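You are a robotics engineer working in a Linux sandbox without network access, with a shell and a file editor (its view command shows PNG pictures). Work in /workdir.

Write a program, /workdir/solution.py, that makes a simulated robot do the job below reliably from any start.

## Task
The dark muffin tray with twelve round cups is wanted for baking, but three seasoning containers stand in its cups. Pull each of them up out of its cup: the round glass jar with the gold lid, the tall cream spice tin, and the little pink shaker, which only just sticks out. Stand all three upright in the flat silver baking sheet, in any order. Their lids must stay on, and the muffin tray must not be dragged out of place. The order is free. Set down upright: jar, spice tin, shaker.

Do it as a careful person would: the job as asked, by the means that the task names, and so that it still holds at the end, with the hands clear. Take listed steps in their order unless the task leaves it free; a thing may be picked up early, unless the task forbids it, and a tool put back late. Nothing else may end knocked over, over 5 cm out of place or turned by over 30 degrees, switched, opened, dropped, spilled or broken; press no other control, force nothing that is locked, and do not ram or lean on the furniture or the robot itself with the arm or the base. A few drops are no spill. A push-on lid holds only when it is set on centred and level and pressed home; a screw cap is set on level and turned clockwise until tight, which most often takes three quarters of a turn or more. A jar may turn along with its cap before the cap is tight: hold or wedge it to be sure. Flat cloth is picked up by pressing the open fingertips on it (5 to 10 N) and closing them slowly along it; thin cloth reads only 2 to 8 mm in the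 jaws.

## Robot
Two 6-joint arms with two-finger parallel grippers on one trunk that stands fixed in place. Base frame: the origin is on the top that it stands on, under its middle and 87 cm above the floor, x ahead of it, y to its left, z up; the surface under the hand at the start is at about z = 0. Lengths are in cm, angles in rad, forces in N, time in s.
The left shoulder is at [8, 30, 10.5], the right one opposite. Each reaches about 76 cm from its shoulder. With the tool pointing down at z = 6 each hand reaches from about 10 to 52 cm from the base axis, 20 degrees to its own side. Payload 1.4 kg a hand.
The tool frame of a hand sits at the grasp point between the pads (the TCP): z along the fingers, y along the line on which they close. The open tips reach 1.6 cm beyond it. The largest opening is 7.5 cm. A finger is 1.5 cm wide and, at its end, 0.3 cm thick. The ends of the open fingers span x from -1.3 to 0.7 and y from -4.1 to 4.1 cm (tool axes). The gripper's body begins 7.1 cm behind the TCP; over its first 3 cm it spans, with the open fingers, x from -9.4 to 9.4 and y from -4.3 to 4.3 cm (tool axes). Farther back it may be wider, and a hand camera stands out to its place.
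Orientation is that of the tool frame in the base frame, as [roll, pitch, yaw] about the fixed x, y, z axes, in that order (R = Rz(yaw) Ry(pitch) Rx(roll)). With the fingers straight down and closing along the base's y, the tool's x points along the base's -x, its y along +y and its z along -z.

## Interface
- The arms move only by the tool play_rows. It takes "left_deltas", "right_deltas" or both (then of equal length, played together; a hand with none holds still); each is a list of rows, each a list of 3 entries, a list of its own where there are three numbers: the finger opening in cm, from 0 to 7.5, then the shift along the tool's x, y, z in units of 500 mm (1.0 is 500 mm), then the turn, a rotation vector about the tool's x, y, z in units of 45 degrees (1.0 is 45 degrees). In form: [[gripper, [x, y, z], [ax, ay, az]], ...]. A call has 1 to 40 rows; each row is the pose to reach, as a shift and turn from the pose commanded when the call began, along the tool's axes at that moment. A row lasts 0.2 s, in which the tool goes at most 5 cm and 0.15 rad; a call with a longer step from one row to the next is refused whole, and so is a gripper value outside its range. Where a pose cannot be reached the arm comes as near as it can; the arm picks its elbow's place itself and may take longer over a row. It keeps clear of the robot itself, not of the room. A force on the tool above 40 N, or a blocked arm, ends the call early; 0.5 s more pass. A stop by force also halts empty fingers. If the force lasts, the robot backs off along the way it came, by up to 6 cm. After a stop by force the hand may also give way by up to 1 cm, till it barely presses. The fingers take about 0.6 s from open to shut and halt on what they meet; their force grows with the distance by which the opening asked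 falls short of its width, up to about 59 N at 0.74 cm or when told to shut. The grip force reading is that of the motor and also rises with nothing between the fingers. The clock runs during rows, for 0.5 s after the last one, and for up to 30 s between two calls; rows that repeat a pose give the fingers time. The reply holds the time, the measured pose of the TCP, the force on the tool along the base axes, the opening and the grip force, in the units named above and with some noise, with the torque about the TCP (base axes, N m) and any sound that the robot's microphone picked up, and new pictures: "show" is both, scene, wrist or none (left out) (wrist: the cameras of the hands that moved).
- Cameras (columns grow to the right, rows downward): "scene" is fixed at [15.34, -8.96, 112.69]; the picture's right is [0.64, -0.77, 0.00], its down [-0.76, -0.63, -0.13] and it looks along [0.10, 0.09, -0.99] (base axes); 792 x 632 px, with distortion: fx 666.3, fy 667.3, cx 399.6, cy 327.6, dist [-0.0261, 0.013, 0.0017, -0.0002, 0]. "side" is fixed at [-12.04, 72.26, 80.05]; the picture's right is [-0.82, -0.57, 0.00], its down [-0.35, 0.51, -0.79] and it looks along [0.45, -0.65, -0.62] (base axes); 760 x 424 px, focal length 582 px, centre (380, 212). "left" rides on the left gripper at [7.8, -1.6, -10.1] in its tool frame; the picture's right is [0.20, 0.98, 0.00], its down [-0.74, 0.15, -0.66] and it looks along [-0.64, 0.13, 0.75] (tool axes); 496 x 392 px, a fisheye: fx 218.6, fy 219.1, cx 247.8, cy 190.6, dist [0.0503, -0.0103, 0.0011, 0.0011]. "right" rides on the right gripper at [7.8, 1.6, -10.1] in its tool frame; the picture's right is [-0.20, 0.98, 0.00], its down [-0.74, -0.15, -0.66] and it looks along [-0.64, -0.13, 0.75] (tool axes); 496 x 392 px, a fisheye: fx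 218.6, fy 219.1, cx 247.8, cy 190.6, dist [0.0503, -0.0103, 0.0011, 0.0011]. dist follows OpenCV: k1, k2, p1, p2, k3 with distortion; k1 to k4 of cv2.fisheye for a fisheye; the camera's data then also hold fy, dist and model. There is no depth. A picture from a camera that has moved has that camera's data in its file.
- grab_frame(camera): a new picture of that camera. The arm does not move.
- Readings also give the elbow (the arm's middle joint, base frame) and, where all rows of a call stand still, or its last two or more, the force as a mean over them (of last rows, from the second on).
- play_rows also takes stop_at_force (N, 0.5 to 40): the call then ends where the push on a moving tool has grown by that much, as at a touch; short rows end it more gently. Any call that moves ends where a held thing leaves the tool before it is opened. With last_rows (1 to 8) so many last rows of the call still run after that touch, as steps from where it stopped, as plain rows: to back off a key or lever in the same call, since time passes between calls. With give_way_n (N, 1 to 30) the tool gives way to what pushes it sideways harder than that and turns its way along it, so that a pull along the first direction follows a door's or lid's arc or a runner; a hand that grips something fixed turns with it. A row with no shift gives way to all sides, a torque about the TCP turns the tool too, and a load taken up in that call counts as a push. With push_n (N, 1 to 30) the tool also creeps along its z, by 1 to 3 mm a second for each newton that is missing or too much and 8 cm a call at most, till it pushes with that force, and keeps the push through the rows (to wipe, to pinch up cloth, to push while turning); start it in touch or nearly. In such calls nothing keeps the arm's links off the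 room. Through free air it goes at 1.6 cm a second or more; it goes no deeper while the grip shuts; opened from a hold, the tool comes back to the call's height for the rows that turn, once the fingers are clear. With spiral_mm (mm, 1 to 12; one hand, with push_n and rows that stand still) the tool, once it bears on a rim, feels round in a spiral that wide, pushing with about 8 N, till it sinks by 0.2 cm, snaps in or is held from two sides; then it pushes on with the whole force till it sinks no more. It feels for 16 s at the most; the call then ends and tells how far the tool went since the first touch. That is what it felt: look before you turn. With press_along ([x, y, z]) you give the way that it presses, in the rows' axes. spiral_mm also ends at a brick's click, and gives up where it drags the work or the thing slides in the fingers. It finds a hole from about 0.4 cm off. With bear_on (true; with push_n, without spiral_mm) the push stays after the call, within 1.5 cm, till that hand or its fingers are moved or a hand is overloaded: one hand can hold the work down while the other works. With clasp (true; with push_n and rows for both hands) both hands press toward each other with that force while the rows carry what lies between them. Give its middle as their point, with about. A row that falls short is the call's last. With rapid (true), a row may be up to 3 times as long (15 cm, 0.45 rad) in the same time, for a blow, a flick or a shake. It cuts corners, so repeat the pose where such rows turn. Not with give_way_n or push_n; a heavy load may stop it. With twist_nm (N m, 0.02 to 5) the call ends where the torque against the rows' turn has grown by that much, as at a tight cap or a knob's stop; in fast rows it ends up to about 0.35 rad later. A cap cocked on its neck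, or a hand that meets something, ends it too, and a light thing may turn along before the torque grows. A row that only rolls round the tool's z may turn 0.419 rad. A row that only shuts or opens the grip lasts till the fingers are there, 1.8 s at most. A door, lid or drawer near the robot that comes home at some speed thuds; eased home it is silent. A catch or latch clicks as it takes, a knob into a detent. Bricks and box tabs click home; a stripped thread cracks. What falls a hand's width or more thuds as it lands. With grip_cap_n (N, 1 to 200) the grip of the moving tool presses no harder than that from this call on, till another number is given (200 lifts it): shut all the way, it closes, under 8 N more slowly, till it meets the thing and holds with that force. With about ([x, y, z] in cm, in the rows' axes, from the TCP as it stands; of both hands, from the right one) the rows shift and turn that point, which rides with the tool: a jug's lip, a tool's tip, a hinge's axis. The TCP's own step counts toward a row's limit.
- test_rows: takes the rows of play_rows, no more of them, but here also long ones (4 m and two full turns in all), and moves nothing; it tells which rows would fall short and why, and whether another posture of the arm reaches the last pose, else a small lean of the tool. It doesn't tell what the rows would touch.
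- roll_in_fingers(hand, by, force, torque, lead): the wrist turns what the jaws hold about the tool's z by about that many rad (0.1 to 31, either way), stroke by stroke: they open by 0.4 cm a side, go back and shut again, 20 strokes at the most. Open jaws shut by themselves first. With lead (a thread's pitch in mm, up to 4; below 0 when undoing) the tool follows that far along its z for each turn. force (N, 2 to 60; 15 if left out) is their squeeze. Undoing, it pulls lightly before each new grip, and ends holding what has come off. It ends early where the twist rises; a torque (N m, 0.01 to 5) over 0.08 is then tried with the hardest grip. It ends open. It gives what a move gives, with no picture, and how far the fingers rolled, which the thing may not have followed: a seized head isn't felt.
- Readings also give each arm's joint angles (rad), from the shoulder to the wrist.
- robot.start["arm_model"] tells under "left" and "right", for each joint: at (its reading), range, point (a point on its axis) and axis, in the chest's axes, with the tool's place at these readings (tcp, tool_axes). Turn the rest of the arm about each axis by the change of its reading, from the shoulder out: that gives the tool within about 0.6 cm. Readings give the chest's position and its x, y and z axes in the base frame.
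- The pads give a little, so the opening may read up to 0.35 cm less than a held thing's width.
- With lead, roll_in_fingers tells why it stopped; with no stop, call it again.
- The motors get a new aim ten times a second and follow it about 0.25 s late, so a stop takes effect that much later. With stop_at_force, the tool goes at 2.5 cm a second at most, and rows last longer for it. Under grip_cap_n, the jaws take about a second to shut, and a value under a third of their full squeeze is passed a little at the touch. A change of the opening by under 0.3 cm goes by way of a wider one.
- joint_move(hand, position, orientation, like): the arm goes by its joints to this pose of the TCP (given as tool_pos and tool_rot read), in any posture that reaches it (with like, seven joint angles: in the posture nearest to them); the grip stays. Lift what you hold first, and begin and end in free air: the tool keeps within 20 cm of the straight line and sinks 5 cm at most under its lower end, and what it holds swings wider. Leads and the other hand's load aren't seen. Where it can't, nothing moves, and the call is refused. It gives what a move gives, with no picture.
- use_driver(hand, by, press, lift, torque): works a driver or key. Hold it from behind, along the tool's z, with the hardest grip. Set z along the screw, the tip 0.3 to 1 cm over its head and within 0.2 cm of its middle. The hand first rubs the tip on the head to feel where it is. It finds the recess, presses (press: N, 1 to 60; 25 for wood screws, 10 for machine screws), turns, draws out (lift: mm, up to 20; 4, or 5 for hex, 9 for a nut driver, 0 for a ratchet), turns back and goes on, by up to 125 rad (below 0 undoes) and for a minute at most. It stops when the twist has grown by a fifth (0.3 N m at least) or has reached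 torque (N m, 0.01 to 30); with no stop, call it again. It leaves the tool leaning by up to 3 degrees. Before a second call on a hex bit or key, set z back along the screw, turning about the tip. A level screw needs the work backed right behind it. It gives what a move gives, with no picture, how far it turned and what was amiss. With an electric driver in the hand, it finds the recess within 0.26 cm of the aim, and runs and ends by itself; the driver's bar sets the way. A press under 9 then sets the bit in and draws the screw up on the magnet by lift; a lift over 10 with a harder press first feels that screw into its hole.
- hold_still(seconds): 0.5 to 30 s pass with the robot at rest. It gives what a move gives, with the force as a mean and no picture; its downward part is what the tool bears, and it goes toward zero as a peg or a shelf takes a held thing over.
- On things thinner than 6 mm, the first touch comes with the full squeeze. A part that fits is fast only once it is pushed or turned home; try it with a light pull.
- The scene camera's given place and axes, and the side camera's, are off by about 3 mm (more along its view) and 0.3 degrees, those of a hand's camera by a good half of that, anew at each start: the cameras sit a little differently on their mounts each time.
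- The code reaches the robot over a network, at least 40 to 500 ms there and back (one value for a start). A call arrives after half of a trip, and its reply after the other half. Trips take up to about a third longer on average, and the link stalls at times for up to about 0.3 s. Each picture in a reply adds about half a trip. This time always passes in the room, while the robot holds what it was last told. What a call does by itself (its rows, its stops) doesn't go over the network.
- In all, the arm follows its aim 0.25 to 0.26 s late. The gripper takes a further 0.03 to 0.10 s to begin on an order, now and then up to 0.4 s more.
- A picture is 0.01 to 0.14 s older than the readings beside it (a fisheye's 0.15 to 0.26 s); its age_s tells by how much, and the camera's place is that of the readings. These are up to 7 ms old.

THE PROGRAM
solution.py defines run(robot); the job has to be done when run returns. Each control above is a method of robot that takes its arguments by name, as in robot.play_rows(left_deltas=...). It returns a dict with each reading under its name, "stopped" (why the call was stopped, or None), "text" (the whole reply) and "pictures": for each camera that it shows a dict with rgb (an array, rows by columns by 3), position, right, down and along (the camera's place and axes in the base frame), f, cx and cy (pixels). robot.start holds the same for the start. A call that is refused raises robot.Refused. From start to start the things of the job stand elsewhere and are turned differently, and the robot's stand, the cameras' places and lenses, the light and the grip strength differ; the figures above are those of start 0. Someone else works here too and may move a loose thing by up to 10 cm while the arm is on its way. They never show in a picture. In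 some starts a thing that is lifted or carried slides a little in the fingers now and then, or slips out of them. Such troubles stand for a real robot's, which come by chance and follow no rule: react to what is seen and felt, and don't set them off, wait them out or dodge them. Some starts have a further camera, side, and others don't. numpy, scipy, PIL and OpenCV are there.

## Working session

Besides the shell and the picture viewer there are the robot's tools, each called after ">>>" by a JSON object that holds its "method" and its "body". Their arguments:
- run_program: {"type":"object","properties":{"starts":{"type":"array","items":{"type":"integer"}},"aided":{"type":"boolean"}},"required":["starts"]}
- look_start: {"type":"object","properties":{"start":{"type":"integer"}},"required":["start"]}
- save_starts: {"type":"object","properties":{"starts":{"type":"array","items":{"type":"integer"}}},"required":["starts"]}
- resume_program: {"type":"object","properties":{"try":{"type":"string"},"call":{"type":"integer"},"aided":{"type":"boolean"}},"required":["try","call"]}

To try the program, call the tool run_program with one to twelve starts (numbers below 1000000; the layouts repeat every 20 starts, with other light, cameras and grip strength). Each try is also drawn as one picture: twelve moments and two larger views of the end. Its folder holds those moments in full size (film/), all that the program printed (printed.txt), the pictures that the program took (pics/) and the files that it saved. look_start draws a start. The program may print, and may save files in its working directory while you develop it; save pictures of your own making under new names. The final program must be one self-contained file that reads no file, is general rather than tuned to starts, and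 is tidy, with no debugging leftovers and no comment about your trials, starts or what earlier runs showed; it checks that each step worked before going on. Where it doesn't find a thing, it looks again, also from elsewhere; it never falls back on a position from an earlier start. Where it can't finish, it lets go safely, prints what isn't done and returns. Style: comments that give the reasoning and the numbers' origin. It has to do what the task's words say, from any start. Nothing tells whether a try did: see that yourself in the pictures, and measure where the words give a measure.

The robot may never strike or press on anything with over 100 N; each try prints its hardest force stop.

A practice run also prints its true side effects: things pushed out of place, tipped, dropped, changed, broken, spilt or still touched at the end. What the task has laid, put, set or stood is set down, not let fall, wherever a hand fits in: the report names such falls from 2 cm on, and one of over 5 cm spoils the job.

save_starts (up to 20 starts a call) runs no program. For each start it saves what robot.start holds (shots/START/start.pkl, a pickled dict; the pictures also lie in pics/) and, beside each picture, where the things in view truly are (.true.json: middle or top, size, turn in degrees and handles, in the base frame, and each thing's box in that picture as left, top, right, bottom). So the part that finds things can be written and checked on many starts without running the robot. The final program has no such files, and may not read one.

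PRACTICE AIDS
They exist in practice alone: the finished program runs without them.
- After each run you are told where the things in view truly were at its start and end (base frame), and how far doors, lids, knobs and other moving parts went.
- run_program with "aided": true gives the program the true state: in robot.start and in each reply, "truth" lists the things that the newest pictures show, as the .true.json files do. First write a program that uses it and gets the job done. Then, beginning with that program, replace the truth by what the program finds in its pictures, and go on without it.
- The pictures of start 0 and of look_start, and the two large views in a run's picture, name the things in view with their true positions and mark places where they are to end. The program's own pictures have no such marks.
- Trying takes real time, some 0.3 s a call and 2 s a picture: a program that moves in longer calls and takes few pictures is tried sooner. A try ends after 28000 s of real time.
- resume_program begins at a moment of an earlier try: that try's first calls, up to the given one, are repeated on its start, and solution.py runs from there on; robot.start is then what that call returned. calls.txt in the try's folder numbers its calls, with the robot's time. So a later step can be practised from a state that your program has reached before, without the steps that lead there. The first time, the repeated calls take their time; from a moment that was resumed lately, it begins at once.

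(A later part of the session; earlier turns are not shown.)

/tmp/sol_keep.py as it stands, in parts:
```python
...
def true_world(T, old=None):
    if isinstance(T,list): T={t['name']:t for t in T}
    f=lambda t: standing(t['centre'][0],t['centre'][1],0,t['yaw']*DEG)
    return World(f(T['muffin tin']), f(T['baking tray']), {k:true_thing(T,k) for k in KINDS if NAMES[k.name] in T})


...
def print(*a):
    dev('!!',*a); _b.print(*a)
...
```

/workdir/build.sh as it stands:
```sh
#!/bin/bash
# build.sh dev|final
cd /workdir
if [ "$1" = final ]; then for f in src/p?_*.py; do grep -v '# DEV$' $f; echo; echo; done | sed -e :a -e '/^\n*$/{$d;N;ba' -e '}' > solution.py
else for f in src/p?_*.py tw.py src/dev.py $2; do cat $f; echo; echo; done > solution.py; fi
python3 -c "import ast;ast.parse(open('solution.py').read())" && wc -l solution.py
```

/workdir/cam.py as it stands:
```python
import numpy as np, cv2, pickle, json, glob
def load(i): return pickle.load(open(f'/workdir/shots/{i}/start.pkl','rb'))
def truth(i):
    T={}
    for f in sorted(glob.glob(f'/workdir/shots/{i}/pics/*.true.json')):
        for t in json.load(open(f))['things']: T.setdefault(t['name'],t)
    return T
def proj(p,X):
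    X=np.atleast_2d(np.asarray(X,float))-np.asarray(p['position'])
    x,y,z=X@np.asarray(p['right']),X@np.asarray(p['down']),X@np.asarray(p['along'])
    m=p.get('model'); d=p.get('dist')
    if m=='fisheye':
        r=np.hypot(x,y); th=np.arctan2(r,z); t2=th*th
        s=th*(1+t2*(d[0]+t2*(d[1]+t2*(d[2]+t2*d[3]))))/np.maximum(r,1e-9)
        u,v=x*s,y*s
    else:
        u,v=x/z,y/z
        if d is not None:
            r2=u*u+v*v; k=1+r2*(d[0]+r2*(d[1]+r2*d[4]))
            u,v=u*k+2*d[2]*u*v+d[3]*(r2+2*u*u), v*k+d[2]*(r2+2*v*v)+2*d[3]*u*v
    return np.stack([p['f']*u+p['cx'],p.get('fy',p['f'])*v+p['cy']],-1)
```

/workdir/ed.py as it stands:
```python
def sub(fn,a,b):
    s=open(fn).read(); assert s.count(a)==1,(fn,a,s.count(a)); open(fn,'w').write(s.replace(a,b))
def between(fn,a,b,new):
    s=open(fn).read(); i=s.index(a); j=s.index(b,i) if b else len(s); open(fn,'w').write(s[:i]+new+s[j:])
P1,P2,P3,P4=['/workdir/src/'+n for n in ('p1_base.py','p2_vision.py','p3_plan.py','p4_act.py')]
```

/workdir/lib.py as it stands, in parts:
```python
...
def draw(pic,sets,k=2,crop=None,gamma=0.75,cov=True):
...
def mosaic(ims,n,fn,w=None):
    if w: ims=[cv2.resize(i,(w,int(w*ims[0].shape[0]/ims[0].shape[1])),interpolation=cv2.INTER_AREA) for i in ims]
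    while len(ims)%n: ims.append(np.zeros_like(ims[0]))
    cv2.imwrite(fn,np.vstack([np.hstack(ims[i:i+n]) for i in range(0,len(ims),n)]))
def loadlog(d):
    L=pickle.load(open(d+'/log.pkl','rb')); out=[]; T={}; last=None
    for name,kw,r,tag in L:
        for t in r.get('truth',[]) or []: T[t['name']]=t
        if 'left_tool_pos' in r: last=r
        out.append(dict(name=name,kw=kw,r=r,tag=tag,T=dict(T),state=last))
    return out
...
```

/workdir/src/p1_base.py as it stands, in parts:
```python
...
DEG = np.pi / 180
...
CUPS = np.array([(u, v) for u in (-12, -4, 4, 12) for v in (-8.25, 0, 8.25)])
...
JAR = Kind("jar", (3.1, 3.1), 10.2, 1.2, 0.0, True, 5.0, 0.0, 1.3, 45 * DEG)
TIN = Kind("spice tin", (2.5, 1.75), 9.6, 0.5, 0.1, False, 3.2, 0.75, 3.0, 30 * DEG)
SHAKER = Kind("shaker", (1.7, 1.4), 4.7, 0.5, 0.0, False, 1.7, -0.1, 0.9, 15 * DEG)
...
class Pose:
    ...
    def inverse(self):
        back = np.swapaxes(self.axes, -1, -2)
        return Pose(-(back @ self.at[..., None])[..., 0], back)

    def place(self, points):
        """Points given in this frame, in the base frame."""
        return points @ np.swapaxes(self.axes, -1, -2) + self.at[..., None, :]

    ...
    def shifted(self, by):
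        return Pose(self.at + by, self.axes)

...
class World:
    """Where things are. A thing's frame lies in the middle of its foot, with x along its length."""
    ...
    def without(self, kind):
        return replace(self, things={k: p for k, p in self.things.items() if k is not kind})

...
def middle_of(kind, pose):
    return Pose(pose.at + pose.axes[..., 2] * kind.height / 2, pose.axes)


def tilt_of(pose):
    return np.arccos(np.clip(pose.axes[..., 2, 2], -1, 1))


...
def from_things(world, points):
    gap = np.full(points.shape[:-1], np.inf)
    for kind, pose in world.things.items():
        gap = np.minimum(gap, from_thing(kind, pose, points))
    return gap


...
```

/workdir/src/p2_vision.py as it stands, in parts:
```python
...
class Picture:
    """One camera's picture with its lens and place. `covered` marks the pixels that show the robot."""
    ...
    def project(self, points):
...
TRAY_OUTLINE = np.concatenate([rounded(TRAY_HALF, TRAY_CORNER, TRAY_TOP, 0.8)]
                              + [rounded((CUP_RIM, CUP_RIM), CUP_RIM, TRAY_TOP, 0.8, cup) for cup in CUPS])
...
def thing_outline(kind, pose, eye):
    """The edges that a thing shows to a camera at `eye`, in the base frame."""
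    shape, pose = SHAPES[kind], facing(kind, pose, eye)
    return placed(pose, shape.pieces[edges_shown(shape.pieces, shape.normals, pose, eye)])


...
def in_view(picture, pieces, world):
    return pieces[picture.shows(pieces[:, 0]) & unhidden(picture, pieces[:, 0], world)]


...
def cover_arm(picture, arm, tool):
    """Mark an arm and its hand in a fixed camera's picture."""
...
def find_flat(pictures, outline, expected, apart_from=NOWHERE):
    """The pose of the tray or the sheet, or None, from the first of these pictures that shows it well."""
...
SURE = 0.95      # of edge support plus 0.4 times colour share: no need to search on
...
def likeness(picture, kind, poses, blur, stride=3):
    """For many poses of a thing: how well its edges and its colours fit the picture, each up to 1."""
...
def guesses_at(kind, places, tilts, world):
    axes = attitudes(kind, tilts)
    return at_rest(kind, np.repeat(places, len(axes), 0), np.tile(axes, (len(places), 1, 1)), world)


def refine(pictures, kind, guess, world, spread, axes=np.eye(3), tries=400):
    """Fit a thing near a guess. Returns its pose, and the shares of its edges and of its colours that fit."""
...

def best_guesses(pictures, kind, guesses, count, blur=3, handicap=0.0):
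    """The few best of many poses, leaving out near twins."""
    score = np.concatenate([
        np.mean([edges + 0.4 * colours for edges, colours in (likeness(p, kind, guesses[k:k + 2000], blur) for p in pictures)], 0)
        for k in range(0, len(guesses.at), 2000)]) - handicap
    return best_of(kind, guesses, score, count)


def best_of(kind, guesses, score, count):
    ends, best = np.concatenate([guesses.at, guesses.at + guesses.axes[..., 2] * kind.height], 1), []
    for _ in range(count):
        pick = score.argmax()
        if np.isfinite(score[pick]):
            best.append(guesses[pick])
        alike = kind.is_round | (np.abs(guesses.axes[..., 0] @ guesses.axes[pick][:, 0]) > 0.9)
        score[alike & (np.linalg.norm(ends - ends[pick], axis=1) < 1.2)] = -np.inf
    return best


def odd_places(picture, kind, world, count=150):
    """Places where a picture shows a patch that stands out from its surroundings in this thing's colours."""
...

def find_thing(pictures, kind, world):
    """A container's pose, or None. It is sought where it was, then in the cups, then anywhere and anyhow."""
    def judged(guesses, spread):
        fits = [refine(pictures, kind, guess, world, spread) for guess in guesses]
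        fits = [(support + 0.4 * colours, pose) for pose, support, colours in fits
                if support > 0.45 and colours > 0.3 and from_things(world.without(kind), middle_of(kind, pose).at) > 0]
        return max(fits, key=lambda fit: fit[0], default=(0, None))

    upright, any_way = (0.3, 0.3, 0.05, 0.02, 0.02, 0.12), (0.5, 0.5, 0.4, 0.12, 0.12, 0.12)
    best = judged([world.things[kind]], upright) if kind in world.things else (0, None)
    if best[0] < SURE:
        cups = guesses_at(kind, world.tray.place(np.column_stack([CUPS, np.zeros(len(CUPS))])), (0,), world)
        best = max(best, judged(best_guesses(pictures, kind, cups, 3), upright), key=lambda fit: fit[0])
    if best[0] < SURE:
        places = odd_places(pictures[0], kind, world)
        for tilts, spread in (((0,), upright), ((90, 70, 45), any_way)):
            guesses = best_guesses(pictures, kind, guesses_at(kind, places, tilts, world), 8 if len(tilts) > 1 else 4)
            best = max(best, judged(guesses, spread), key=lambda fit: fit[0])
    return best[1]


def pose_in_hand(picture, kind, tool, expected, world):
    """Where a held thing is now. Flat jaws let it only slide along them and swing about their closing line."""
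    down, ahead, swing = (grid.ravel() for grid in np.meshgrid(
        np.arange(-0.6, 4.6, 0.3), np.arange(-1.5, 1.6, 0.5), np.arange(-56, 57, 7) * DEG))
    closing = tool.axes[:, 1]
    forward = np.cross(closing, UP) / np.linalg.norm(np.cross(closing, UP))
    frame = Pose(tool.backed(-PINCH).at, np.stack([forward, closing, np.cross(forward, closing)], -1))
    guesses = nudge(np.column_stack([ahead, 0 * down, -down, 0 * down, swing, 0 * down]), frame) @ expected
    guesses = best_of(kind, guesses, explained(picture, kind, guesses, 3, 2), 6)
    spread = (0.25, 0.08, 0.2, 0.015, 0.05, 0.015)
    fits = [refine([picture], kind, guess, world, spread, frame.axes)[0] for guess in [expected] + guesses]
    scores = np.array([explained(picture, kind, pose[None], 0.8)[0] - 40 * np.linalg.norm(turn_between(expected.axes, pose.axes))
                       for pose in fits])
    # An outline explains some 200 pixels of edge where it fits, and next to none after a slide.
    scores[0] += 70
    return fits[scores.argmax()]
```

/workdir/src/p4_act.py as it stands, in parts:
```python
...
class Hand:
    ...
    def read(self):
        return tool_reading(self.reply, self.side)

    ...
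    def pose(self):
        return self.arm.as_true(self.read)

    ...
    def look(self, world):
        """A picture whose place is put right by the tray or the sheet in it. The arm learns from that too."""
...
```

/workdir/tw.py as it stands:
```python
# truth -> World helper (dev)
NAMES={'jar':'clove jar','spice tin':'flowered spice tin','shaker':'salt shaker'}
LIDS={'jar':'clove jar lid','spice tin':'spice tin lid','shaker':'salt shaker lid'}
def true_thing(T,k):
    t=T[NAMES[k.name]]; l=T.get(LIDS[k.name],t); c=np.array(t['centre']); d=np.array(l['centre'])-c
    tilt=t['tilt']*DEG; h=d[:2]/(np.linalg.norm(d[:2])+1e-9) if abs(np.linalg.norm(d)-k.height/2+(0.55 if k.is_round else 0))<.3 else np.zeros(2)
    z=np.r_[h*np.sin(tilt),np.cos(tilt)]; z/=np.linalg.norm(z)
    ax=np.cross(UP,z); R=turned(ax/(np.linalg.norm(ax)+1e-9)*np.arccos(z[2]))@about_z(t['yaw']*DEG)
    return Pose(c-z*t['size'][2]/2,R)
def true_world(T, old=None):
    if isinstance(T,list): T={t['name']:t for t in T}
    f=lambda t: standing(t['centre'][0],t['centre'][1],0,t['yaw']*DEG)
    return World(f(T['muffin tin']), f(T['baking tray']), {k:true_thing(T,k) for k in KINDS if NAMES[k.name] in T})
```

```bash
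cd /workdir && cat > /tmp/e.py <<'EOF'
exec(open('/workdir/ed.py').read())
between(P2,'def best_guesses(','def best_of(','''def best_guesses(picture, kind, guesses, count):
    scores = []
    for first in range(0, len(guesses.at), 2000):
        edges, colours = likeness(picture, kind, guesses[first:first + 2000], 3)
        scores.append(edges + 0.4 * colours)
    return best_of(kind, guesses, np.concatenate(scores), count)


''')
sub(P2,'''def best_of(kind, guesses, score, count):
''','''def best_of(kind, guesses, score, count):
    """The few best of many poses, leaving out near twins."""
''')
between(P2,'def find_thing(','def pose_in_hand(','''def find_thing(picture, kind, world):
    """A container's pose, or None. It is sought where it was, then in the cups, then anywhere and anyhow."""
    def judged(guesses, spread):
        fits = [refine([picture], kind, guess, world, spread) for guess in guesses]
        return [(support + 0.4 * colours, pose) for pose, support, colours in fits
                if support > 0.45 and colours > 0.3 and from_things(world.without(kind), middle_of(kind, pose).at) > 0]

    def best(fits):
        return max(fits, key=lambda fit: fit[0], default=(0, None))

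    upright, any_way = (0.3, 0.3, 0.05, 0.02, 0.02, 0.12), (0.5, 0.5, 0.4, 0.12, 0.12, 0.12)
    fits = judged([world.things[kind]], upright) if kind in world.things else []
    if best(fits)[0] < SURE:
        cups = guesses_at(kind, world.tray.place(np.column_stack([CUPS, np.zeros(len(CUPS))])), (0,), world)
        fits += judged(best_guesses(picture, kind, cups, 3), upright)
    if best(fits)[0] < SURE:
        places = odd_places(picture, kind, world)
        fits += judged(best_guesses(picture, kind, guesses_at(kind, places, (0,), world), 4), upright)
        fits += judged(best_guesses(picture, kind, guesses_at(kind, places, (90, 70, 45), world), 8), any_way)
    return best(fits)[1]


''')
EOF
python3 /tmp/e.py && ./build.sh dev
```

```text
1664 solution.py
```

>>> {"method": "run_program", "body": {"starts": [1], "aided": true}}

```text
start 1: the program ran to its end; ended at 206 s after 96 calls; force stops 0; side effects: none; picture: runs/015_start1/film.png
truly, at the start (base frame, cm): clove jar middle [27.8, -6.0, 7.9], turned 180.0 degrees; baking sheet top [43.6, 31.9, 0.4], turned -35.0 degrees; flowered spice tin middle [44.3, -14.0, 7.5], turned -180.0 degrees; salt shaker middle [36.0, 2.0, 2.5], turned 180.0 degrees; baking tray middle [43.6, 31.9, 0.9], turned -35.0 degrees; spice tin lid middle [44.3, -14.0, 12.4], turned -180.0 degrees; muffin tin middle [36.0, -10.0, 1.6], turned -90.0 degrees; clove jar lid middle [28.0, -6.0, 12.4], turned 180.0 degrees; salt shaker lid middle [36.0, 2.0, 4.9], turned 180.0 degrees
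truly, at the end (base frame, cm): clove jar middle [45.5, 22.8, 5.3], turned -112.0 degrees; baking sheet top [43.6, 31.9, 0.4], turned -35.0 degrees; flowered spice tin middle [45.5, 33.3, 5.0], turned -172.0 degrees; salt shaker middle [33.8, 32.6, 2.5], turned -174.0 degrees; salt shaker lid middle [33.8, 32.6, 4.9], turned -174.0 degrees; spice tin lid middle [45.5, 33.3, 9.8], turned -172.0 degrees
```

```bash
cd /workdir && cat runs/015_start1/printed.txt; cat runs/015_start1/detail.txt | cut -c1-170
```

```text
  1 survey l t7 [10.9 57.7 23.1] err [-0.02  0.09  0.07] 0.4 F [0.0, 2.7, 3.3] op 7.5 g 0.1  
  2 survey r t14 [ 10.8 -57.6  23. ] err [-0.13 -0.04 -0.01] 0.4 F [-0.8, 2.0, -3.7] op 7.5 g 0.0  
  3 survey tray [36.5 -9.9] sheet [44.2 32. ] -35
  3 survey    jar  [28.1 -5.9  3. ] tilt 2 TRUE d[-0.   0.1 -0. ] ang 0 (tilt 2)
  3 survey    spice tin  [ 44.9 -13.9   3. ] tilt 0 TRUE d[0.1 0.  0.1] ang 0 (tilt 0)
  3 survey    shaker  [36.6  2.1  0.4] tilt 0 TRUE d[0.1 0.  0. ] ang 0 (tilt 0)
  4 over   l t24 [27.9  1.2 23.2] err [ 0.04 -0.2   0.25] 0.8 F [-2.1, 2.1, -1.3] op 7.5 g 0.0  
  5 over   look 0.85 [ 0.82  0.79 -0.31] [ 3.3 -2.   0.4]
  6 over   l t31 [11.  57.6 23.4] err [0.14 0.01 0.35] 0.5 F [0.3, 1.5, 0.4] op 7.5 g 0.0  
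  7 over   r t38 [ 27.6 -15.6  23. ] err [-0.11  0.16 -0.05] 0.3 F [-0.7, -1.2, -2.3] op 7.5 g 0.1  
  8 over   look 0.87 [0.15 0.47 0.9 ] [ 0.7 -3.   2.3]
  8 over   == spice tin left lean 45 w 3.5 
  9 over   r t56 [ 10.8 -57.5  23.1] err [-0.05  0.03  0.15] 0.2 F [0.1, 2.1, -3.3] op 7.5 g 0.0  
 10 pre    l t64 [ 36.5 -13.3  13.7] err [-0.03  0.23 -0.2 ] 0.8 F [2.1, -3.1, 1.1] op 6.5 g 0.0  
 12 pre    look 0.92 [-0.23 -0.29 -0.41] [ 0.3 -0.5 -0.3]
 12 pre    thing 0.49 69 TRUE d[-0.1  0.   0.1] ang 1 (tilt 0)
 13 mid    l t67 [ 39.6 -13.8  11.2] err [0.12 0.02 0.37] 0.8 F [-3.1, 6.7, -2.2] op 6.5 g 0.1  
 14 mid    look 0.92 [-0.23 -0.15  0.16] [-0.1 -0.3 -0.3]
 14 mid    thing 0.55 79 TRUE d[-0.1  0.   0.1] ang 1 (tilt 0)
 15 in     l t69 [ 42.6 -14.    7.6] err [-0.05 -0.05  0.  ] 0.2 F [-3.1, 4.8, 0.4] op 6.5 g 0.1  
 16 in     l t71 [ 43.3 -13.9   6.9] err [ 0.01  0.04 -0.02] 0.2 F [-2.9, 5.9, -1.4] op 6.5 g 0.1  
 17 grip   l t73 [ 43.3 -13.9   6.8] err [-0.03 -0.05 -0.11] 0.4 F [-0.8, 1.4, -0.5] op 3.41 g 59.0  
 18 lift   l t74 [ 43.3 -14.    9.6] err [ 0.05 -0.12  0.1 ] 0.5 F [2.8, -2.9, 0.1] op 3.41 g 59.3  
 19 lift   held [-1.7  0.   3.7] tilt 1 TRUE d[ 0.1 -0.1 -0. ] ang 1 (tilt 0)
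 20 carry  l t78 [56.8 -1.1  8.5] err [-0.25  0.19 -0.55] 1.1 F [1.2, -0.7, -0.2] op 3.41 g 59.3  
 21 carry  held [-1.8  0.   3.4] tilt 1 TRUE d[ 0.2  0.1 -0. ] ang 1 (tilt 0)
 22 carry  l t81 [57.8 18.2  8.4] err [ 0.05 -0.18  0.  ] 0.4 F [6.5, -2.7, 0.1] op 3.4 g 59.5  
 23 carry  held [-1.6  0.   3.9] tilt 1 TRUE d[ 0.2  0.2 -0.1] ang 0 (tilt 1)
 24 carry  l t85 [44.1 33.8  7.9] err [0.28 0.1  0.07] 0.1 F [3.9, -0.2, -1.0] op 3.4 g 59.2  
 25 carry  held [-1.3  0.   4.3] tilt 1 TRUE d[ 0.2  0.4 -0.2] ang 1 (tilt 2)
 27 down   l t89 [44.  33.7  6.4] err [-0.18 -0.03  0.13] 0.2 F [0.9, -0.2, 1.1] op 3.4 g 59.1  
 28 down   l t90 [44.  33.7  6. ] err [-0.04  0.02 -0.06] 0.0 F [-0.9, 0.0, 1.7] op 3.4 g 59.3  
 29 down   l t91 [44.  33.7  5.6] err [ 0.04 -0.04  0.04] 0.1 F [0.5, 0.3, 1.0] op 3.4 g 58.8  
 30 down   l t92 [44.  33.7  5.2] err [ 0.04  0.02 -0.05] 0.0 F [-0.9, -0.7, 1.0] op 3.4 g 59.0  
 31 down   l t93 [44.  33.7  4.8] err [-0.02 -0.04  0.02] 0.1 F [0.2, 1.0, 0.4] op 3.4 g 59.1  
 32 down   l t94 [44.4 33.7  4.6] err [0.38 0.03 0.25] 1.3 F [0.5, 0.3, 3.4] op 3.4 g 58.7  
 33 down   held [-1.3  0.   4.4] tilt 2 TRUE d[ 0.   0.3 -0.2] ang 1 (tilt 3)
 34 down   l t97 [44.4 33.7  4.6] err [-0.01  0.02  0.  ] 0.0 F [0.1, 0.9, 0.6] op 7.5 g 0.1  
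 35 back   l t100 [37.3 33.1 11.5] err [ 0.    0.05 -0.18] 0.3 F [0.9, 0.2, -2.3] op 7.5 g 0.1  
 36 survey l t104 [10.8 57.6 23.1] err [-0.05  0.01  0.09] 0.3 F [0.7, -0.9, -3.6] op 7.5 g 0.0  
 37 survey tray [36.5 -9.9] sheet [44.2 32. ] -35
 37 survey    jar  [28.  -5.9  3. ] tilt 2 TRUE d[-0.1  0.1 -0. ] ang 0 (tilt 2)
 37 survey    spice tin  [46.1 33.4  0.4] tilt 0 TRUE d[ 0.1  0.  -0.1] ang 0 (tilt 0)
 37 survey    shaker  [36.6  2.1  0.4] tilt 0 TRUE d[0.1 0.  0. ] ang 0 (tilt 0)
 37 survey == jar left lean 38 w 6.2 
 38 pre    l t115 [24.2 -1.  16.1] err [-0.12  0.03  0.24] 0.3 F [0.9, 0.2, 1.4] op 7.5 g 0.0  
 40 pre    look 0.79 [ 0.26  0.21 -0.1 ] [0.1 0.1 0.1]
 40 pre    thing 0.69 203 TRUE d[-0.   0.1 -0.1] ang 0 (tilt 2)
 41 mid    l t119 [26.1 -3.2 12.3] err [-0.01  0.03  0.08] 0.4 F [-0.8, 0.5, 1.5] op 7.5 g 0.1  
 42 mid    look 0.85 [-0.   -0.03  0.01] [ 0.   0.2 -0.2]
 42 mid    thing 0.69 242 TRUE d[ 0.   0.1 -0.1] ang 0 (tilt 2)
 43 in     l t122 [28.  -5.3  8.6] err [ 0.03  0.04 -0.12] 0.5 F [-1.9, 3.4, -0.7] op 7.5 g 0.2  
 44 in     l t123 [28.3 -5.8  8. ] err [-0.01 -0.01  0.03] 0.2 F [-2.2, 2.7, -1.4] op 7.5 g 0.1  
 45 grip   l t125 [28.3 -6.   8. ] err [-0.03 -0.14  0.03] 0.3 F [0.0, -0.8, 1.1] op 6.03 g 58.6  
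 46 lift   l t127 [28.2 -5.8 10.2] err [-0.11  0.17 -0.51] 0.6 F [0.4, 0.3, -4.2] op 6.03 g 59.0  
 47 lift   held [ 0.1 -0.1  5. ] tilt 2 TRUE d[-0.2  0.   0.1] ang 0 (tilt 2)
 48 carry  l t129 [28.   2.  10.8] err [ 0.1  -0.07  0.07] 0.6 F [1.8, -2.5, -1.2] op 6.03 g 58.9  
 49 carry  held [ 0.2 -0.1  5. ] tilt 1 TRUE d[-0.   0.1  0. ] ang 1 (tilt 2)
 50 carry  l t131 [26.6 10.1 10.7] err [-0.12 -0.1   0.01] 0.3 F [1.9, -3.6, -0.1] op 6.03 g 58.9  
 51 carry  held [ 0.1 -0.1  5. ] tilt 1 TRUE d[-0.   0.2 -0.1] ang 0 (tilt 1)
 52 carry  l t134 [28.5 17.7  9.3] err [-0.35  0.16 -0.22] 0.7 F [0.8, -1.2, -2.2] op 6.03 g 59.4  
 53 carry  held [ 0.1 -0.1  5. ] tilt 0 TRUE d[ 0.   0.2 -0.2] ang 1 (tilt 1)
 54 carry  l t137 [37.4 20.1  9.4] err [-0.03  0.07  0.16] 0.4 F [-2.4, 1.9, -3.0] op 6.03 g 59.2  
 55 carry  held [ 0.2 -0.1  5. ] tilt 0 TRUE d[-0.1  0.2 -0.2] ang 1 (tilt 1)
 56 carry  l t139 [45.9 22.8  9.3] err [ 0.18 -0.17  0.25] 0.6 F [-3.9, 1.1, -3.4] op 6.03 g 59.1  
 57 carry  held [ 0.2 -0.1  5. ] tilt 1 TRUE d[ 0.   0.2 -0.4] ang 2 (tilt 0)
 59 down   l t143 [45.6 23.3  7.1] err [-0.07  0.22  0.09] 0.6 F [-0.7, -0.6, -0.6] op 6.03 g 58.8  
 60 down   l t144 [45.6 23.2  6.7] err [ 0.   -0.05  0.01] 0.1 F [-0.2, 0.5, -0.9] op 6.03 g 58.6  
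 61 down   l t145 [45.6 23.3  6.3] err [-0.05  0.04 -0.01] 0.0 F [-0.9, -0.5, -0.7] op 6.03 g 59.5  
 62 down   l t146 [45.7 23.3  6. ] err [ 0.09 -0.01  0.02] 0.1 F [-0.2, 0.8, 0.2] op 6.03 g 58.7  
 63 down   l t147 [45.7 23.3  5.5] err [ 0.    0.02 -0.02] 0.1 F [-1.2, -0.3, 0.1] op 6.03 g 59.1  
 64 down   l t149 [45.7 23.2  5.1] err [ 0.08 -0.08  0.  ] 0.2 F [-0.3, -1.1, 0.6] op 6.03 g 58.9  
 65 down   l t150 [46.1 23.2  5.1] err [0.33 0.01 0.4 ] 0.9 F [-0.3, 0.1, 4.6] op 6.03 g 59.3  
 66 down   held [ 0.2 -0.2  5. ] tilt 2 TRUE d[-0.2  0.2 -0.4] ang 2 (tilt 1)
 67 down   l t152 [46.  23.1  5. ] err [-0.06 -0.07 -0.1 ] 0.2 F [-0.9, -0.1, 1.6] op 7.5 g 0.0  
 68 back   l t155 [39.9 20.9 12.3] err [ 0.06 -0.02 -0.28] 0.2 F [0.3, 0.7, -2.4] op 7.5 g 0.0  
 69 survey l t160 [10.7 57.6 23.3] err [-0.21 -0.01  0.26] 0.3 F [-0.2, -1.7, -2.4] op 7.5 g 0.1  
 70 survey tray [36.5 -9.9] sheet [44.2 32. ] -35
 70 survey    jar  [46.  22.7  0.4] tilt 0 TRUE d[-0.1 -0.1 -0.1] ang 0 (tilt 0)
 70 survey    spice tin  [46.1 33.4  0.4] tilt 0 TRUE d[ 0.1 -0.  -0.1] ang 0 (tilt 0)
 70 survey    shaker  [36.7  2.1  0.4] tilt 0 TRUE d[0.1 0.  0. ] ang 0 (tilt 0)
 70 survey == shaker left lean 15 w 2.8 
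 71 pre    l t169 [33.9  2.  12.7] err [ 0.09 -0.1   0.1 ] 0.6 F [-3.7, 3.2, -1.7] op 3.7 g 0.0  
 73 pre    look 0.89 [0.16 0.04 0.21] [-0.4 -0.2  0.6]
 73 pre    thing 0.80 101 TRUE d[0.1 0.  0. ] ang 0 (tilt 0)
 74 mid    l t172 [34.8  2.1  8.4] err [-0.23  0.02  0.12] 0.6 F [0.5, 0.0, 1.5] op 3.7 g 0.0  
 75 mid    look 0.84 [-0.08 -0.06  0.05] [0. 0. 0.]
 75 mid    thing 0.81 103 TRUE d[0.  0.  0.1] ang 0 (tilt 0)
 76 in     l t175 [36.3  2.2  3.9] err [ 0.08  0.03 -0.07] 0.4 F [0.1, -0.8, 1.0] op 3.7 g 0.1  
 77 in     l t176 [36.5  2.2  3. ] err [ 0.03  0.03 -0.01] 0.2 F [0.7, -1.4, 0.5] op 3.7 g 0.0  
 78 grip   l t178 [36.5  2.2  3. ] err [ 0.01  0.01 -0.03] 0.2 F [-2.1, 1.5, 0.7] op 2.71 g 59.1  
 79 lift   l t181 [36.6  2.1  7.9] err [ 0.11 -0.08 -0.26] 0.1 F [-1.3, 0.7, -1.3] op 2.71 g 59.3  
 80 lift   held [-0.2  0.   2.6] tilt 2 TRUE d[0.2 0.1 0.1] ang 2 (tilt 0)
 81 carry  l t184 [34.9 16.6  7.5] err [-0.18  0.09  0.03] 0.5 F [2.6, -3.9, 1.2] op 2.7 g 58.8  
 82 carry  held [-0.2  0.   2.8] tilt 0 TRUE d[0.2 0.1 0.1] ang 3 (tilt 3)
 83 carry  l t187 [33.5 33.   6.7] err [-0.13 -0.02 -0.01] 0.5 F [-2.4, -0.7, -0.7] op 2.7 g 58.6  
 84 carry  held [-0.3  0.1  3. ] tilt 2 TRUE d[ 0.   0.3 -0.1] ang 4 (tilt 6)
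 86 down   l t190 [33.7 33.1  5.2] err [ 0.13 -0.03  0.18] 0.2 F [-0.2, -0.2, 1.7] op 2.7 g 59.1  
 87 down   l t192 [33.7 33.1  4.7] err [-0.01  0.04 -0.1 ] 0.0 F [0.3, -0.4, 0.6] op 2.7 g 58.7  
 88 down   l t193 [33.8 33.1  4.3] err [ 0.02 -0.05  0.03] 0.1 F [-0.5, 0.1, 1.1] op 2.7 g 58.6  
 89 down   l t194 [33.8 33.1  4. ] err [0.02 0.03 0.08] 0.2 F [-1.0, -0.9, 0.5] op 2.7 g 59.1  
 90 down   l t195 [33.7 33.1  3.5] err [-0.03 -0.03 -0.09] 0.2 F [0.3, 1.1, 2.4] op 2.7 g 59.0  
 91 down   l t196 [33.7 33.1  3.4] err [-0.02  0.05  0.29] 0.1 F [1.6, -0.9, 13.2] op 2.7 g 58.7  
 92 down   held [-0.3  0.   3. ] tilt 1 TRUE d[ 0.   0.4 -0.2] ang 5 (tilt 6)
 93 down   l t199 [33.7 33.1  3.1] err [-0.06 -0.05 -0.24] 0.3 F [-0.5, 0.0, 2.5] op 4.7 g 0.1  
 94 back   l t201 [30.8 32.7 12.4] err [ 0.17  0.01 -0.23] 0.4 F [-1.2, 0.1, -2.6] op 4.7 g 0.0  
 95 survey l t206 [10.8 57.5 22.9] err [-0.07 -0.04 -0.11] 0.4 F [0.4, 1.1, 1.4] op 4.7 g 0.0  
 96 survey tray [36.5 -9.9] sheet [44.2 32. ] -35
 96 survey    jar  [46.  22.7  0.4] tilt 1 TRUE d[-0.1 -0.1 -0.1] ang 1 (tilt 0)
 96 survey    spice tin  [46.1 33.4  0.4] tilt 0 TRUE d[ 0.  -0.  -0.1] ang 0 (tilt 0)
 96 survey    shaker  [34.4 32.7  0.4] tilt 0 TRUE d[ 0.1 -0.  -0. ] ang 0 (tilt 0)
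```

View /workdir/runs/015_start1/film.png

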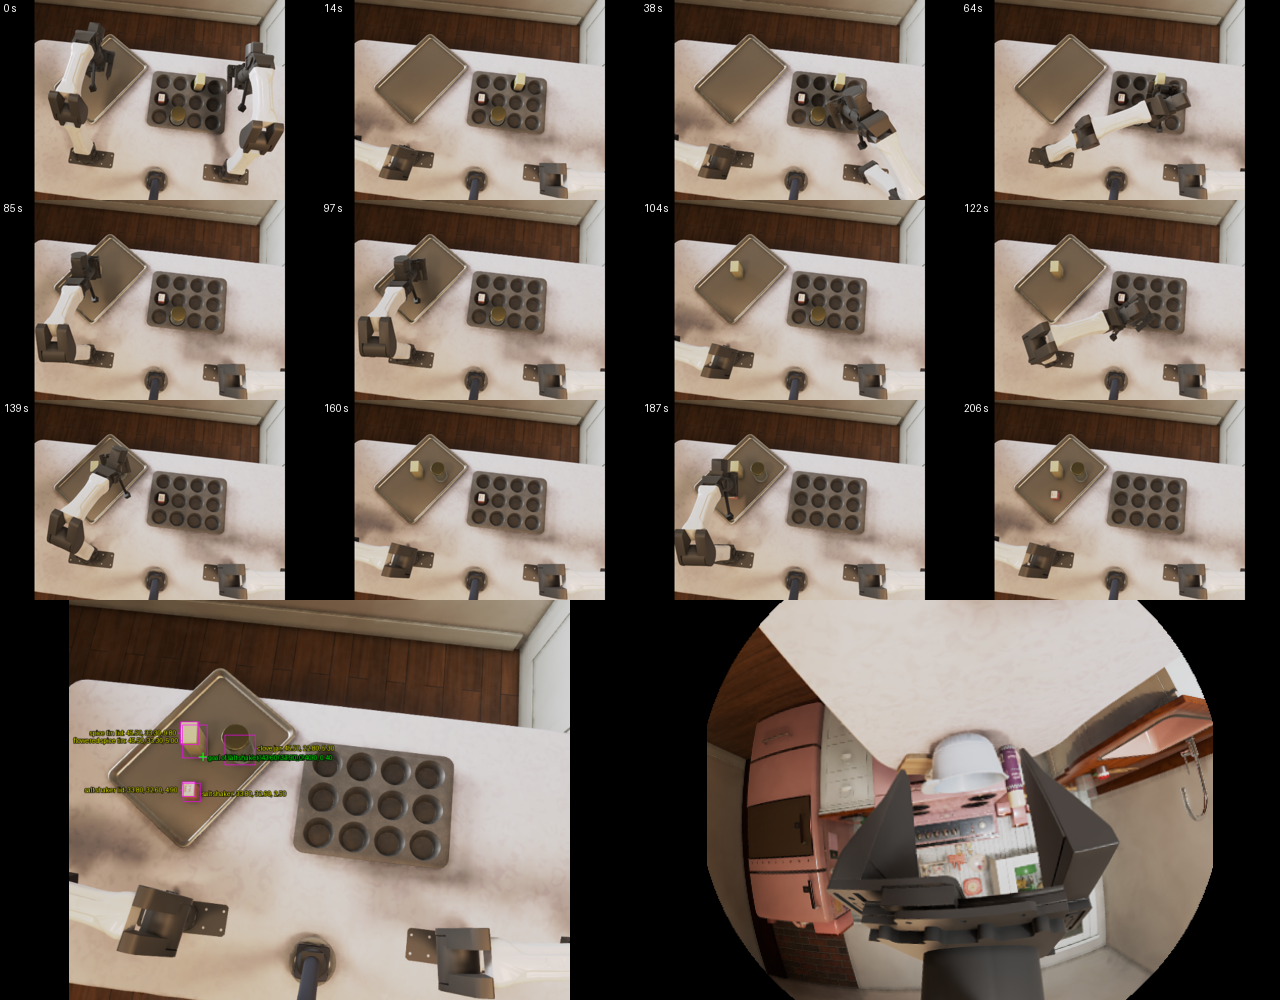

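```bash
cd /workdir && for d in runs/005* runs/007* runs/009* runs/014*; do echo -n "$d: "; awk '/==/{printf " |%s", substr($4,1,3)} / thing /{printf " %s", $4}' $d/detail.txt | cut -c1-200; echo; done; cat t_v.py
```

```text
runs/005_start14:  |sha 0.81 0.82 |jar 0.61 0.70 |spi 0.64 0.68

runs/005_start4:  |sha 0.69 0.67 |sha 0.49 0.58 |sha 0.64 0.58 |sha 0.53 0.58 |jar 0.43 0.42 |spi 0.59 0.54 |sha 0.33 |sha 0.26 |sha 0.50 0.61 |sha 0.39

runs/007_start15:  |sha 0.69 0.71 |jar 0.82 0.76 |spi 0.77 0.76

runs/007_start16:  |sha 0.72 0.95 |jar 0.66 0.63 |spi 0.83 0.85

runs/007_start17:  |sha 0.81 0.82 |jar 0.69 0.74 |spi 0.87 0.81

runs/007_start18:  |sha 0.77 0.75 |jar 0.69 0.74 |spi 0.64 0.64

runs/007_start19:  |sha 0.75 0.69 |sha 0.72 0.71 |jar 0.72 0.66 |spi 0.58 0.53 |spi 0.36 |sha |sha |spi 0.38 |spi 0.40 0.38 |spi 0.39

runs/007_start2:  |spi 0.77 0.88 |sha 0.76 0.65 |jar 0.71 0.67 |jar 0.61 0.65

runs/007_start4:  |sha 0.71 0.68 |jar 0.48 0.46 |spi 0.59 0.58

runs/007_start5:  |sha 0.66 0.88 |spi 0.73 0.72 |jar 0.69 0.73

runs/009_start19: 
runs/009_start2: 
runs/009_start22: 
runs/009_start24:  0.79 0.80

runs/009_start25:  0.71 0.71

runs/009_start39: 
runs/009_start4: 
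runs/009_start5: 
runs/014_start0: 
runs/014_start15: 
runs/014_start3: 
runs/014_start4: 
runs/014_start5: 
from lib import *
# usage: t_v.py run:call,call ... wrist crops + lid truth
ims=[]
for a in sys.argv[1:]:
    d,cs=a.split(':'); L=loadlog('runs/'+d)
    for c in map(int,cs.split(',')):
        e=L[c]; cam=e['kw']['camera']; im=draw(getpic(e,cam),[],2,cov=False,gamma=.65)[100:680,270:730]
        cv2.putText(im,'%s %d %s'%(d[9:],c,e['tag']),(5,20),0,.7,(0,255,255),2); ims.append(im)
mosaic(ims,4,'v/a.png')
```

```bash
cd /workdir && cat >> lib.py <<'EOF'
def dev(*a): pass
dev_tag=dev_step=dev
def dev_error(*a): return ''
class Replay:
    """feeds logged pictures to Hand objects"""
    def __init__(s,L): s.L=L; s.start=L[0]['r']; s.i=0; s.hands={h:Hand(s,h) for h in ('left','right')}
    def at(s,i):
        s.i=i
        for h in s.hands.values(): h.reply=s.L[i]['state']
        return s
    def grab_frame(s,camera):
        p=dict(s.L[s.i]['r']['pictures'][camera]); p['rgb']=cv2.imdecode(p['rgb'],1); return {'pictures':{camera:p}}
    def scene(s):
        p=Picture(s.grab_frame('scene')['pictures']['scene'])
        for h in s.hands.values(): cover_arm(p,h.arm,h.pose)
        return p
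def seen_world(pic,T):
    """truth moved into the scene camera's frame"""
    tw=true_world(T); tr=find_flat([pic],TRAY_OUTLINE,tw.tray); M=tr@tw.tray.inverse()
    return M,World(tr,M@tw.sheet,{k:M@p for k,p in tw.things.items()})
def moved_world(M,T):
    tw=true_world(T); return World(M@tw.tray,M@tw.sheet,{k:M@p for k,p in tw.things.items()})
EOF
cat > t_gate.py <<'EOF'
from lib import *
np.set_printoptions(suppress=True,linewidth=200)
rng=np.random.default_rng(0)
for d in sys.argv[1:]:
    L=loadlog(d); R=Replay(L); M=None
    names=[l.split('==')[1].split()[0] for l in open(d+'/detail.txt') if '==' in l]; calls=[int(l.split()[0]) for l in open(d+'/detail.txt') if '==' in l]
    for i,e in enumerate(L):
        if e['name']!='grab_frame': continue
        R.at(i); cam=e['kw']['camera']
        if cam=='scene':
            scene=R.scene()
            if M is None: M,_=seen_world(scene,e['T'])
        elif e['tag'] in ('over','pre','mid') and cam!='side':
            w=moved_world(M,e['T']); pic=R.hands[cam].look(w)
            if e['tag']=='over': continue
            n=names[np.searchsorted(calls,i)-1]; k={'jar':JAR,'spice':TIN,'shaker':SHAKER}[n]; t=w.things[k]
            if tilt_of(t)>10*DEG: continue
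            sp=(0.3,0.3,0.1,0.03,0.03,0.06)
            def f(g):
                p,s,c=refine([scene,pic],k,g,w,sp); return p,s,c
            p,s,c=f(t); o='%s %d %s true %.2f %.2f |'%(d[9:],i,n[:3],s,c)
            for dist in (1.5,3,8,8):
                a=rng.integers(4)*np.pi/2+(rng.random()*2 if dist<8 else 0); g=t.shifted(dist*np.array([np.cos(a),np.sin(a),0])); p,s,c=f(g)
                o+=' %.1f: %.2f %.2f'%(np.linalg.norm(middle_of(k,p).at-middle_of(k,t).at),s,c)
            print(o)
EOF
(python3 t_gate.py runs/015_start1 runs/007_start4 runs/007_start19 > /tmp/g1 2>&1 & python3 t_gate.py runs/007_start15 runs/007_start18 runs/005_start14 > /tmp/g2 2>&1; wait); cat /tmp/g1 /tmp/g2
```

```text
start1 12 spi true 0.50 0.36 | 0.9: 0.46 0.35 2.9: 0.29 0.00 7.7: 0.15 0.02 7.7: 0.15 0.02
start1 14 spi true 0.55 0.44 | 0.3: 0.72 0.17 2.7: 0.35 0.20 8.3: 0.09 0.00 8.0: 0.30 0.13
start1 40 jar true 0.67 0.80 | 0.2: 0.66 0.76 2.4: 0.19 0.65 8.0: 0.11 0.09 7.9: 0.26 0.19
start1 42 jar true 0.66 0.87 | 0.2: 0.67 0.87 3.5: 0.20 0.69 8.0: 0.27 0.19 7.8: 0.27 0.23
start1 73 sha true 0.78 0.89 | 0.1: 0.77 0.90 3.2: 0.32 0.00 8.0: 0.02 0.57 8.0: 0.02 0.57
start1 75 sha true 0.75 0.86 | 0.9: 0.34 0.63 3.1: 0.39 0.00 8.6: 0.16 0.00 8.6: 0.16 0.00
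start4 8 sha true 0.71 0.76 | 0.1: 0.73 0.76 2.8: 0.37 0.06 8.5: 0.22 0.00 8.5: 0.22 0.00
start4 10 sha true 0.70 0.78 | 0.0: 0.73 0.74 2.9: 0.33 0.20 7.5: 0.16 0.00 8.5: 0.08 0.75
start4 36 jar true 0.65 0.71 | 1.8: 0.31 0.44 2.5: 0.16 0.33 8.1: 0.31 0.17 8.1: 0.31 0.17
start4 38 jar true 0.67 0.71 | 0.2: 0.57 0.68 1.8: 0.33 0.70 7.5: 0.17 0.13 8.1: 0.29 0.20
start4 58 spi true 0.55 0.89 | 0.2: 0.61 0.83 3.7: 0.27 0.00 8.2: 0.24 0.05 7.9: 0.15 0.18
start4 60 spi true 0.55 0.68 | 0.4: 0.53 0.68 3.8: 0.24 0.24 8.1: 0.30 0.04 8.1: 0.30 0.04
start19 8 sha true 0.75 0.87 | 0.1: 0.75 0.87 2.9: 0.49 0.31 7.9: 0.05 0.70 8.5: 0.22 0.02
start19 10 sha true 0.72 0.88 | 0.0: 0.82 0.86 2.9: 0.27 0.19 7.7: 0.20 0.00 8.0: 0.28 0.03
start19 31 sha true 0.78 0.87 | 0.1: 0.75 0.86 3.0: 0.40 0.21 8.3: 0.20 0.00 8.5: 0.21 0.02
start19 33 sha true 0.73 0.85 | 0.1: 0.74 0.86 3.0: 0.41 0.28 7.7: 0.19 0.00 7.7: 0.19 0.00
start19 58 jar true 0.71 0.81 | 0.1: 0.71 0.81 3.0: 0.19 0.69 8.3: 0.23 0.28 8.3: 0.23 0.28
start19 60 jar true 0.66 0.85 | 0.1: 0.64 0.85 3.1: 0.10 0.50 8.2: 0.20 0.25 8.2: 0.20 0.25
start19 85 spi true 0.66 0.59 | 0.1: 0.56 0.59 3.7: 0.20 0.19 8.1: 0.13 0.17 9.0: 0.10 0.07
start19 87 spi true 0.55 0.59 | 0.4: 0.48 0.58 3.6: 0.27 0.12 8.0: 0.11 0.00 9.0: 0.13 0.00
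start19 113 spi true 0.32 0.62 | 2.1: 0.37 0.82 3.4: 0.46 0.88 8.0: 0.08 0.00 7.1: 0.20 0.00
start19 119 sha true 0.40 0.96 | 0.7: 0.41 0.96 3.4: 0.18 0.46 8.5: 0.09 0.44 8.5: 0.09 0.44
start19 126 sha true 0.41 1.00 | 0.6: 0.40 0.99 2.6: 0.25 0.79 8.4: 0.22 0.36 8.0: 0.01 0.30
start19 132 spi true 0.34 0.62 | 1.2: 0.24 0.38 3.4: 0.21 0.50 7.1: 0.21 0.00 7.1: 0.21 0.00
start19 137 spi true 0.34 0.62 | 1.4: 0.42 0.54 3.3: 0.24 0.50 7.3: 0.27 0.13 7.1: 0.21 0.00
start19 139 spi true 0.34 0.62 | 1.2: 0.16 0.40 3.0: 0.31 0.46 8.0: 0.08 0.00 7.1: 0.21 0.00
start19 146 spi true 0.33 0.62 | 1.9: 0.39 0.82 3.3: 0.30 0.42 8.0: 0.07 0.01 7.1: 0.20 0.00
start15 8 sha true 0.69 0.85 | 0.7: 0.78 0.77 3.4: 0.34 0.00 8.4: 0.26 0.00 8.4: 0.26 0.00
start15 10 sha true 0.71 0.57 | 0.8: 0.60 0.74 3.7: 0.33 0.00 7.9: 0.20 0.00 8.7: 0.18 0.00
start15 34 jar true 0.82 0.98 | 0.3: 0.83 0.99 3.1: 0.23 0.87 8.2: 0.29 0.50 8.5: 0.29 0.10
start15 36 jar true 0.77 1.00 | 0.8: 0.54 1.00 2.7: 0.35 0.55 7.9: 0.26 0.37 8.5: 0.32 0.24
start15 60 spi true 0.77 0.59 | 0.2: 0.77 0.53 2.3: 0.26 0.42 8.1: 0.14 0.00 8.1: 0.14 0.00
start15 62 spi true 0.76 0.68 | 0.2: 0.77 0.68 3.3: 0.38 0.48 7.7: 0.30 0.00 7.7: 0.30 0.00
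start18 8 sha true 0.82 0.52 | 0.2: 0.77 0.66 3.0: 0.44 0.03 7.9: 0.26 0.01 7.9: 0.26 0.01
start18 10 sha true 0.76 0.48 | 0.9: 0.30 0.43 2.8: 0.46 0.08 8.3: 0.13 0.00 8.5: 0.16 0.73
start18 33 jar true 0.70 1.00 | 0.2: 0.65 1.00 2.0: 0.20 0.91 8.7: 0.26 0.23 8.7: 0.26 0.23
start18 35 jar true 0.76 1.00 | 0.2: 0.74 1.00 3.1: 0.29 0.54 8.1: 0.08 0.19 8.5: 0.21 0.38
start18 60 spi true 0.64 0.72 | 0.1: 0.66 0.71 3.8: 0.29 0.17 7.8: 0.33 0.00 8.7: 0.17 0.00
start18 62 spi true 0.71 0.66 | 0.4: 0.62 0.65 3.3: 0.33 0.36 8.0: 0.21 0.00 8.0: 0.21 0.00
start14 10 sha true 0.82 0.80 | 0.1: 0.82 0.86 2.9: 0.51 0.33 7.6: 0.01 0.38 7.6: 0.24 0.05
start14 12 sha true 0.81 0.78 | 0.1: 0.80 0.79 3.0: 0.34 0.13 8.7: 0.13 0.00 8.8: 0.30 0.00
start14 35 jar true 0.74 0.98 | 0.1: 0.73 0.98 3.1: 0.29 0.66 7.3: 0.23 0.18 7.8: 0.35 0.25
start14 37 jar true 0.72 1.00 | 0.1: 0.70 0.95 3.0: 0.24 0.69 8.8: 0.03 0.14 8.8: 0.03 0.14
start14 63 spi true 0.63 0.73 | 0.4: 0.55 0.62 3.4: 0.40 0.35 9.1: 0.24 0.00 9.1: 0.24 0.00
start14 65 spi true 0.65 0.59 | 0.3: 0.49 0.58 2.2: 0.37 0.35 7.9: 0.30 0.00 7.9: 0.30 0.00
```

```bash
cd /workdir && cat > t_o.py <<'EOF'
from lib import *
# overlay truth on wrist+scene: t_o.py run call kind
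ims=[]
for a in sys.argv[1:]:
    d,c,n=a.split(':'); c=int(c); L=loadlog('runs/'+d); R=Replay(L); M=None; k={'j':JAR,'t':TIN,'s':SHAKER}[n]
    for i,e in enumerate(L[:c+1]):
        if e['name']!='grab_frame': continue
        R.at(i); cam=e['kw']['camera']
        if cam=='scene':
            scene=R.scene()
            if M is None: M,_=seen_world(scene,e['T'])
        elif e['tag'] in ('over','pre','mid') and cam!='side':
            w=moved_world(M,e['T']); pic=R.hands[cam].look(w)
    t=w.things[k]
    for p,z in ((scene,5),(pic,3)):
        u,v=p.project(middle_of(k,t).at).astype(int)*z; u=max(u,200); v=max(v,200)
        for s in ([],[(in_view(p,thing_outline(k,t,p.pose.at),w.without(k)),(0,0,255))]):
            im=np.zeros((400,400,3),np.uint8); q=draw(p,s,z,gamma=1)[v-200:v+200,u-200:u+200]; im[:q.shape[0],:q.shape[1]]=q; ims.append(im)
mosaic(ims,4,'v/a.png')
EOF
python3 t_o.py 015_start1:14:t 007_start4:60:t 007_start19:87:t
```

```text
(no output)
```

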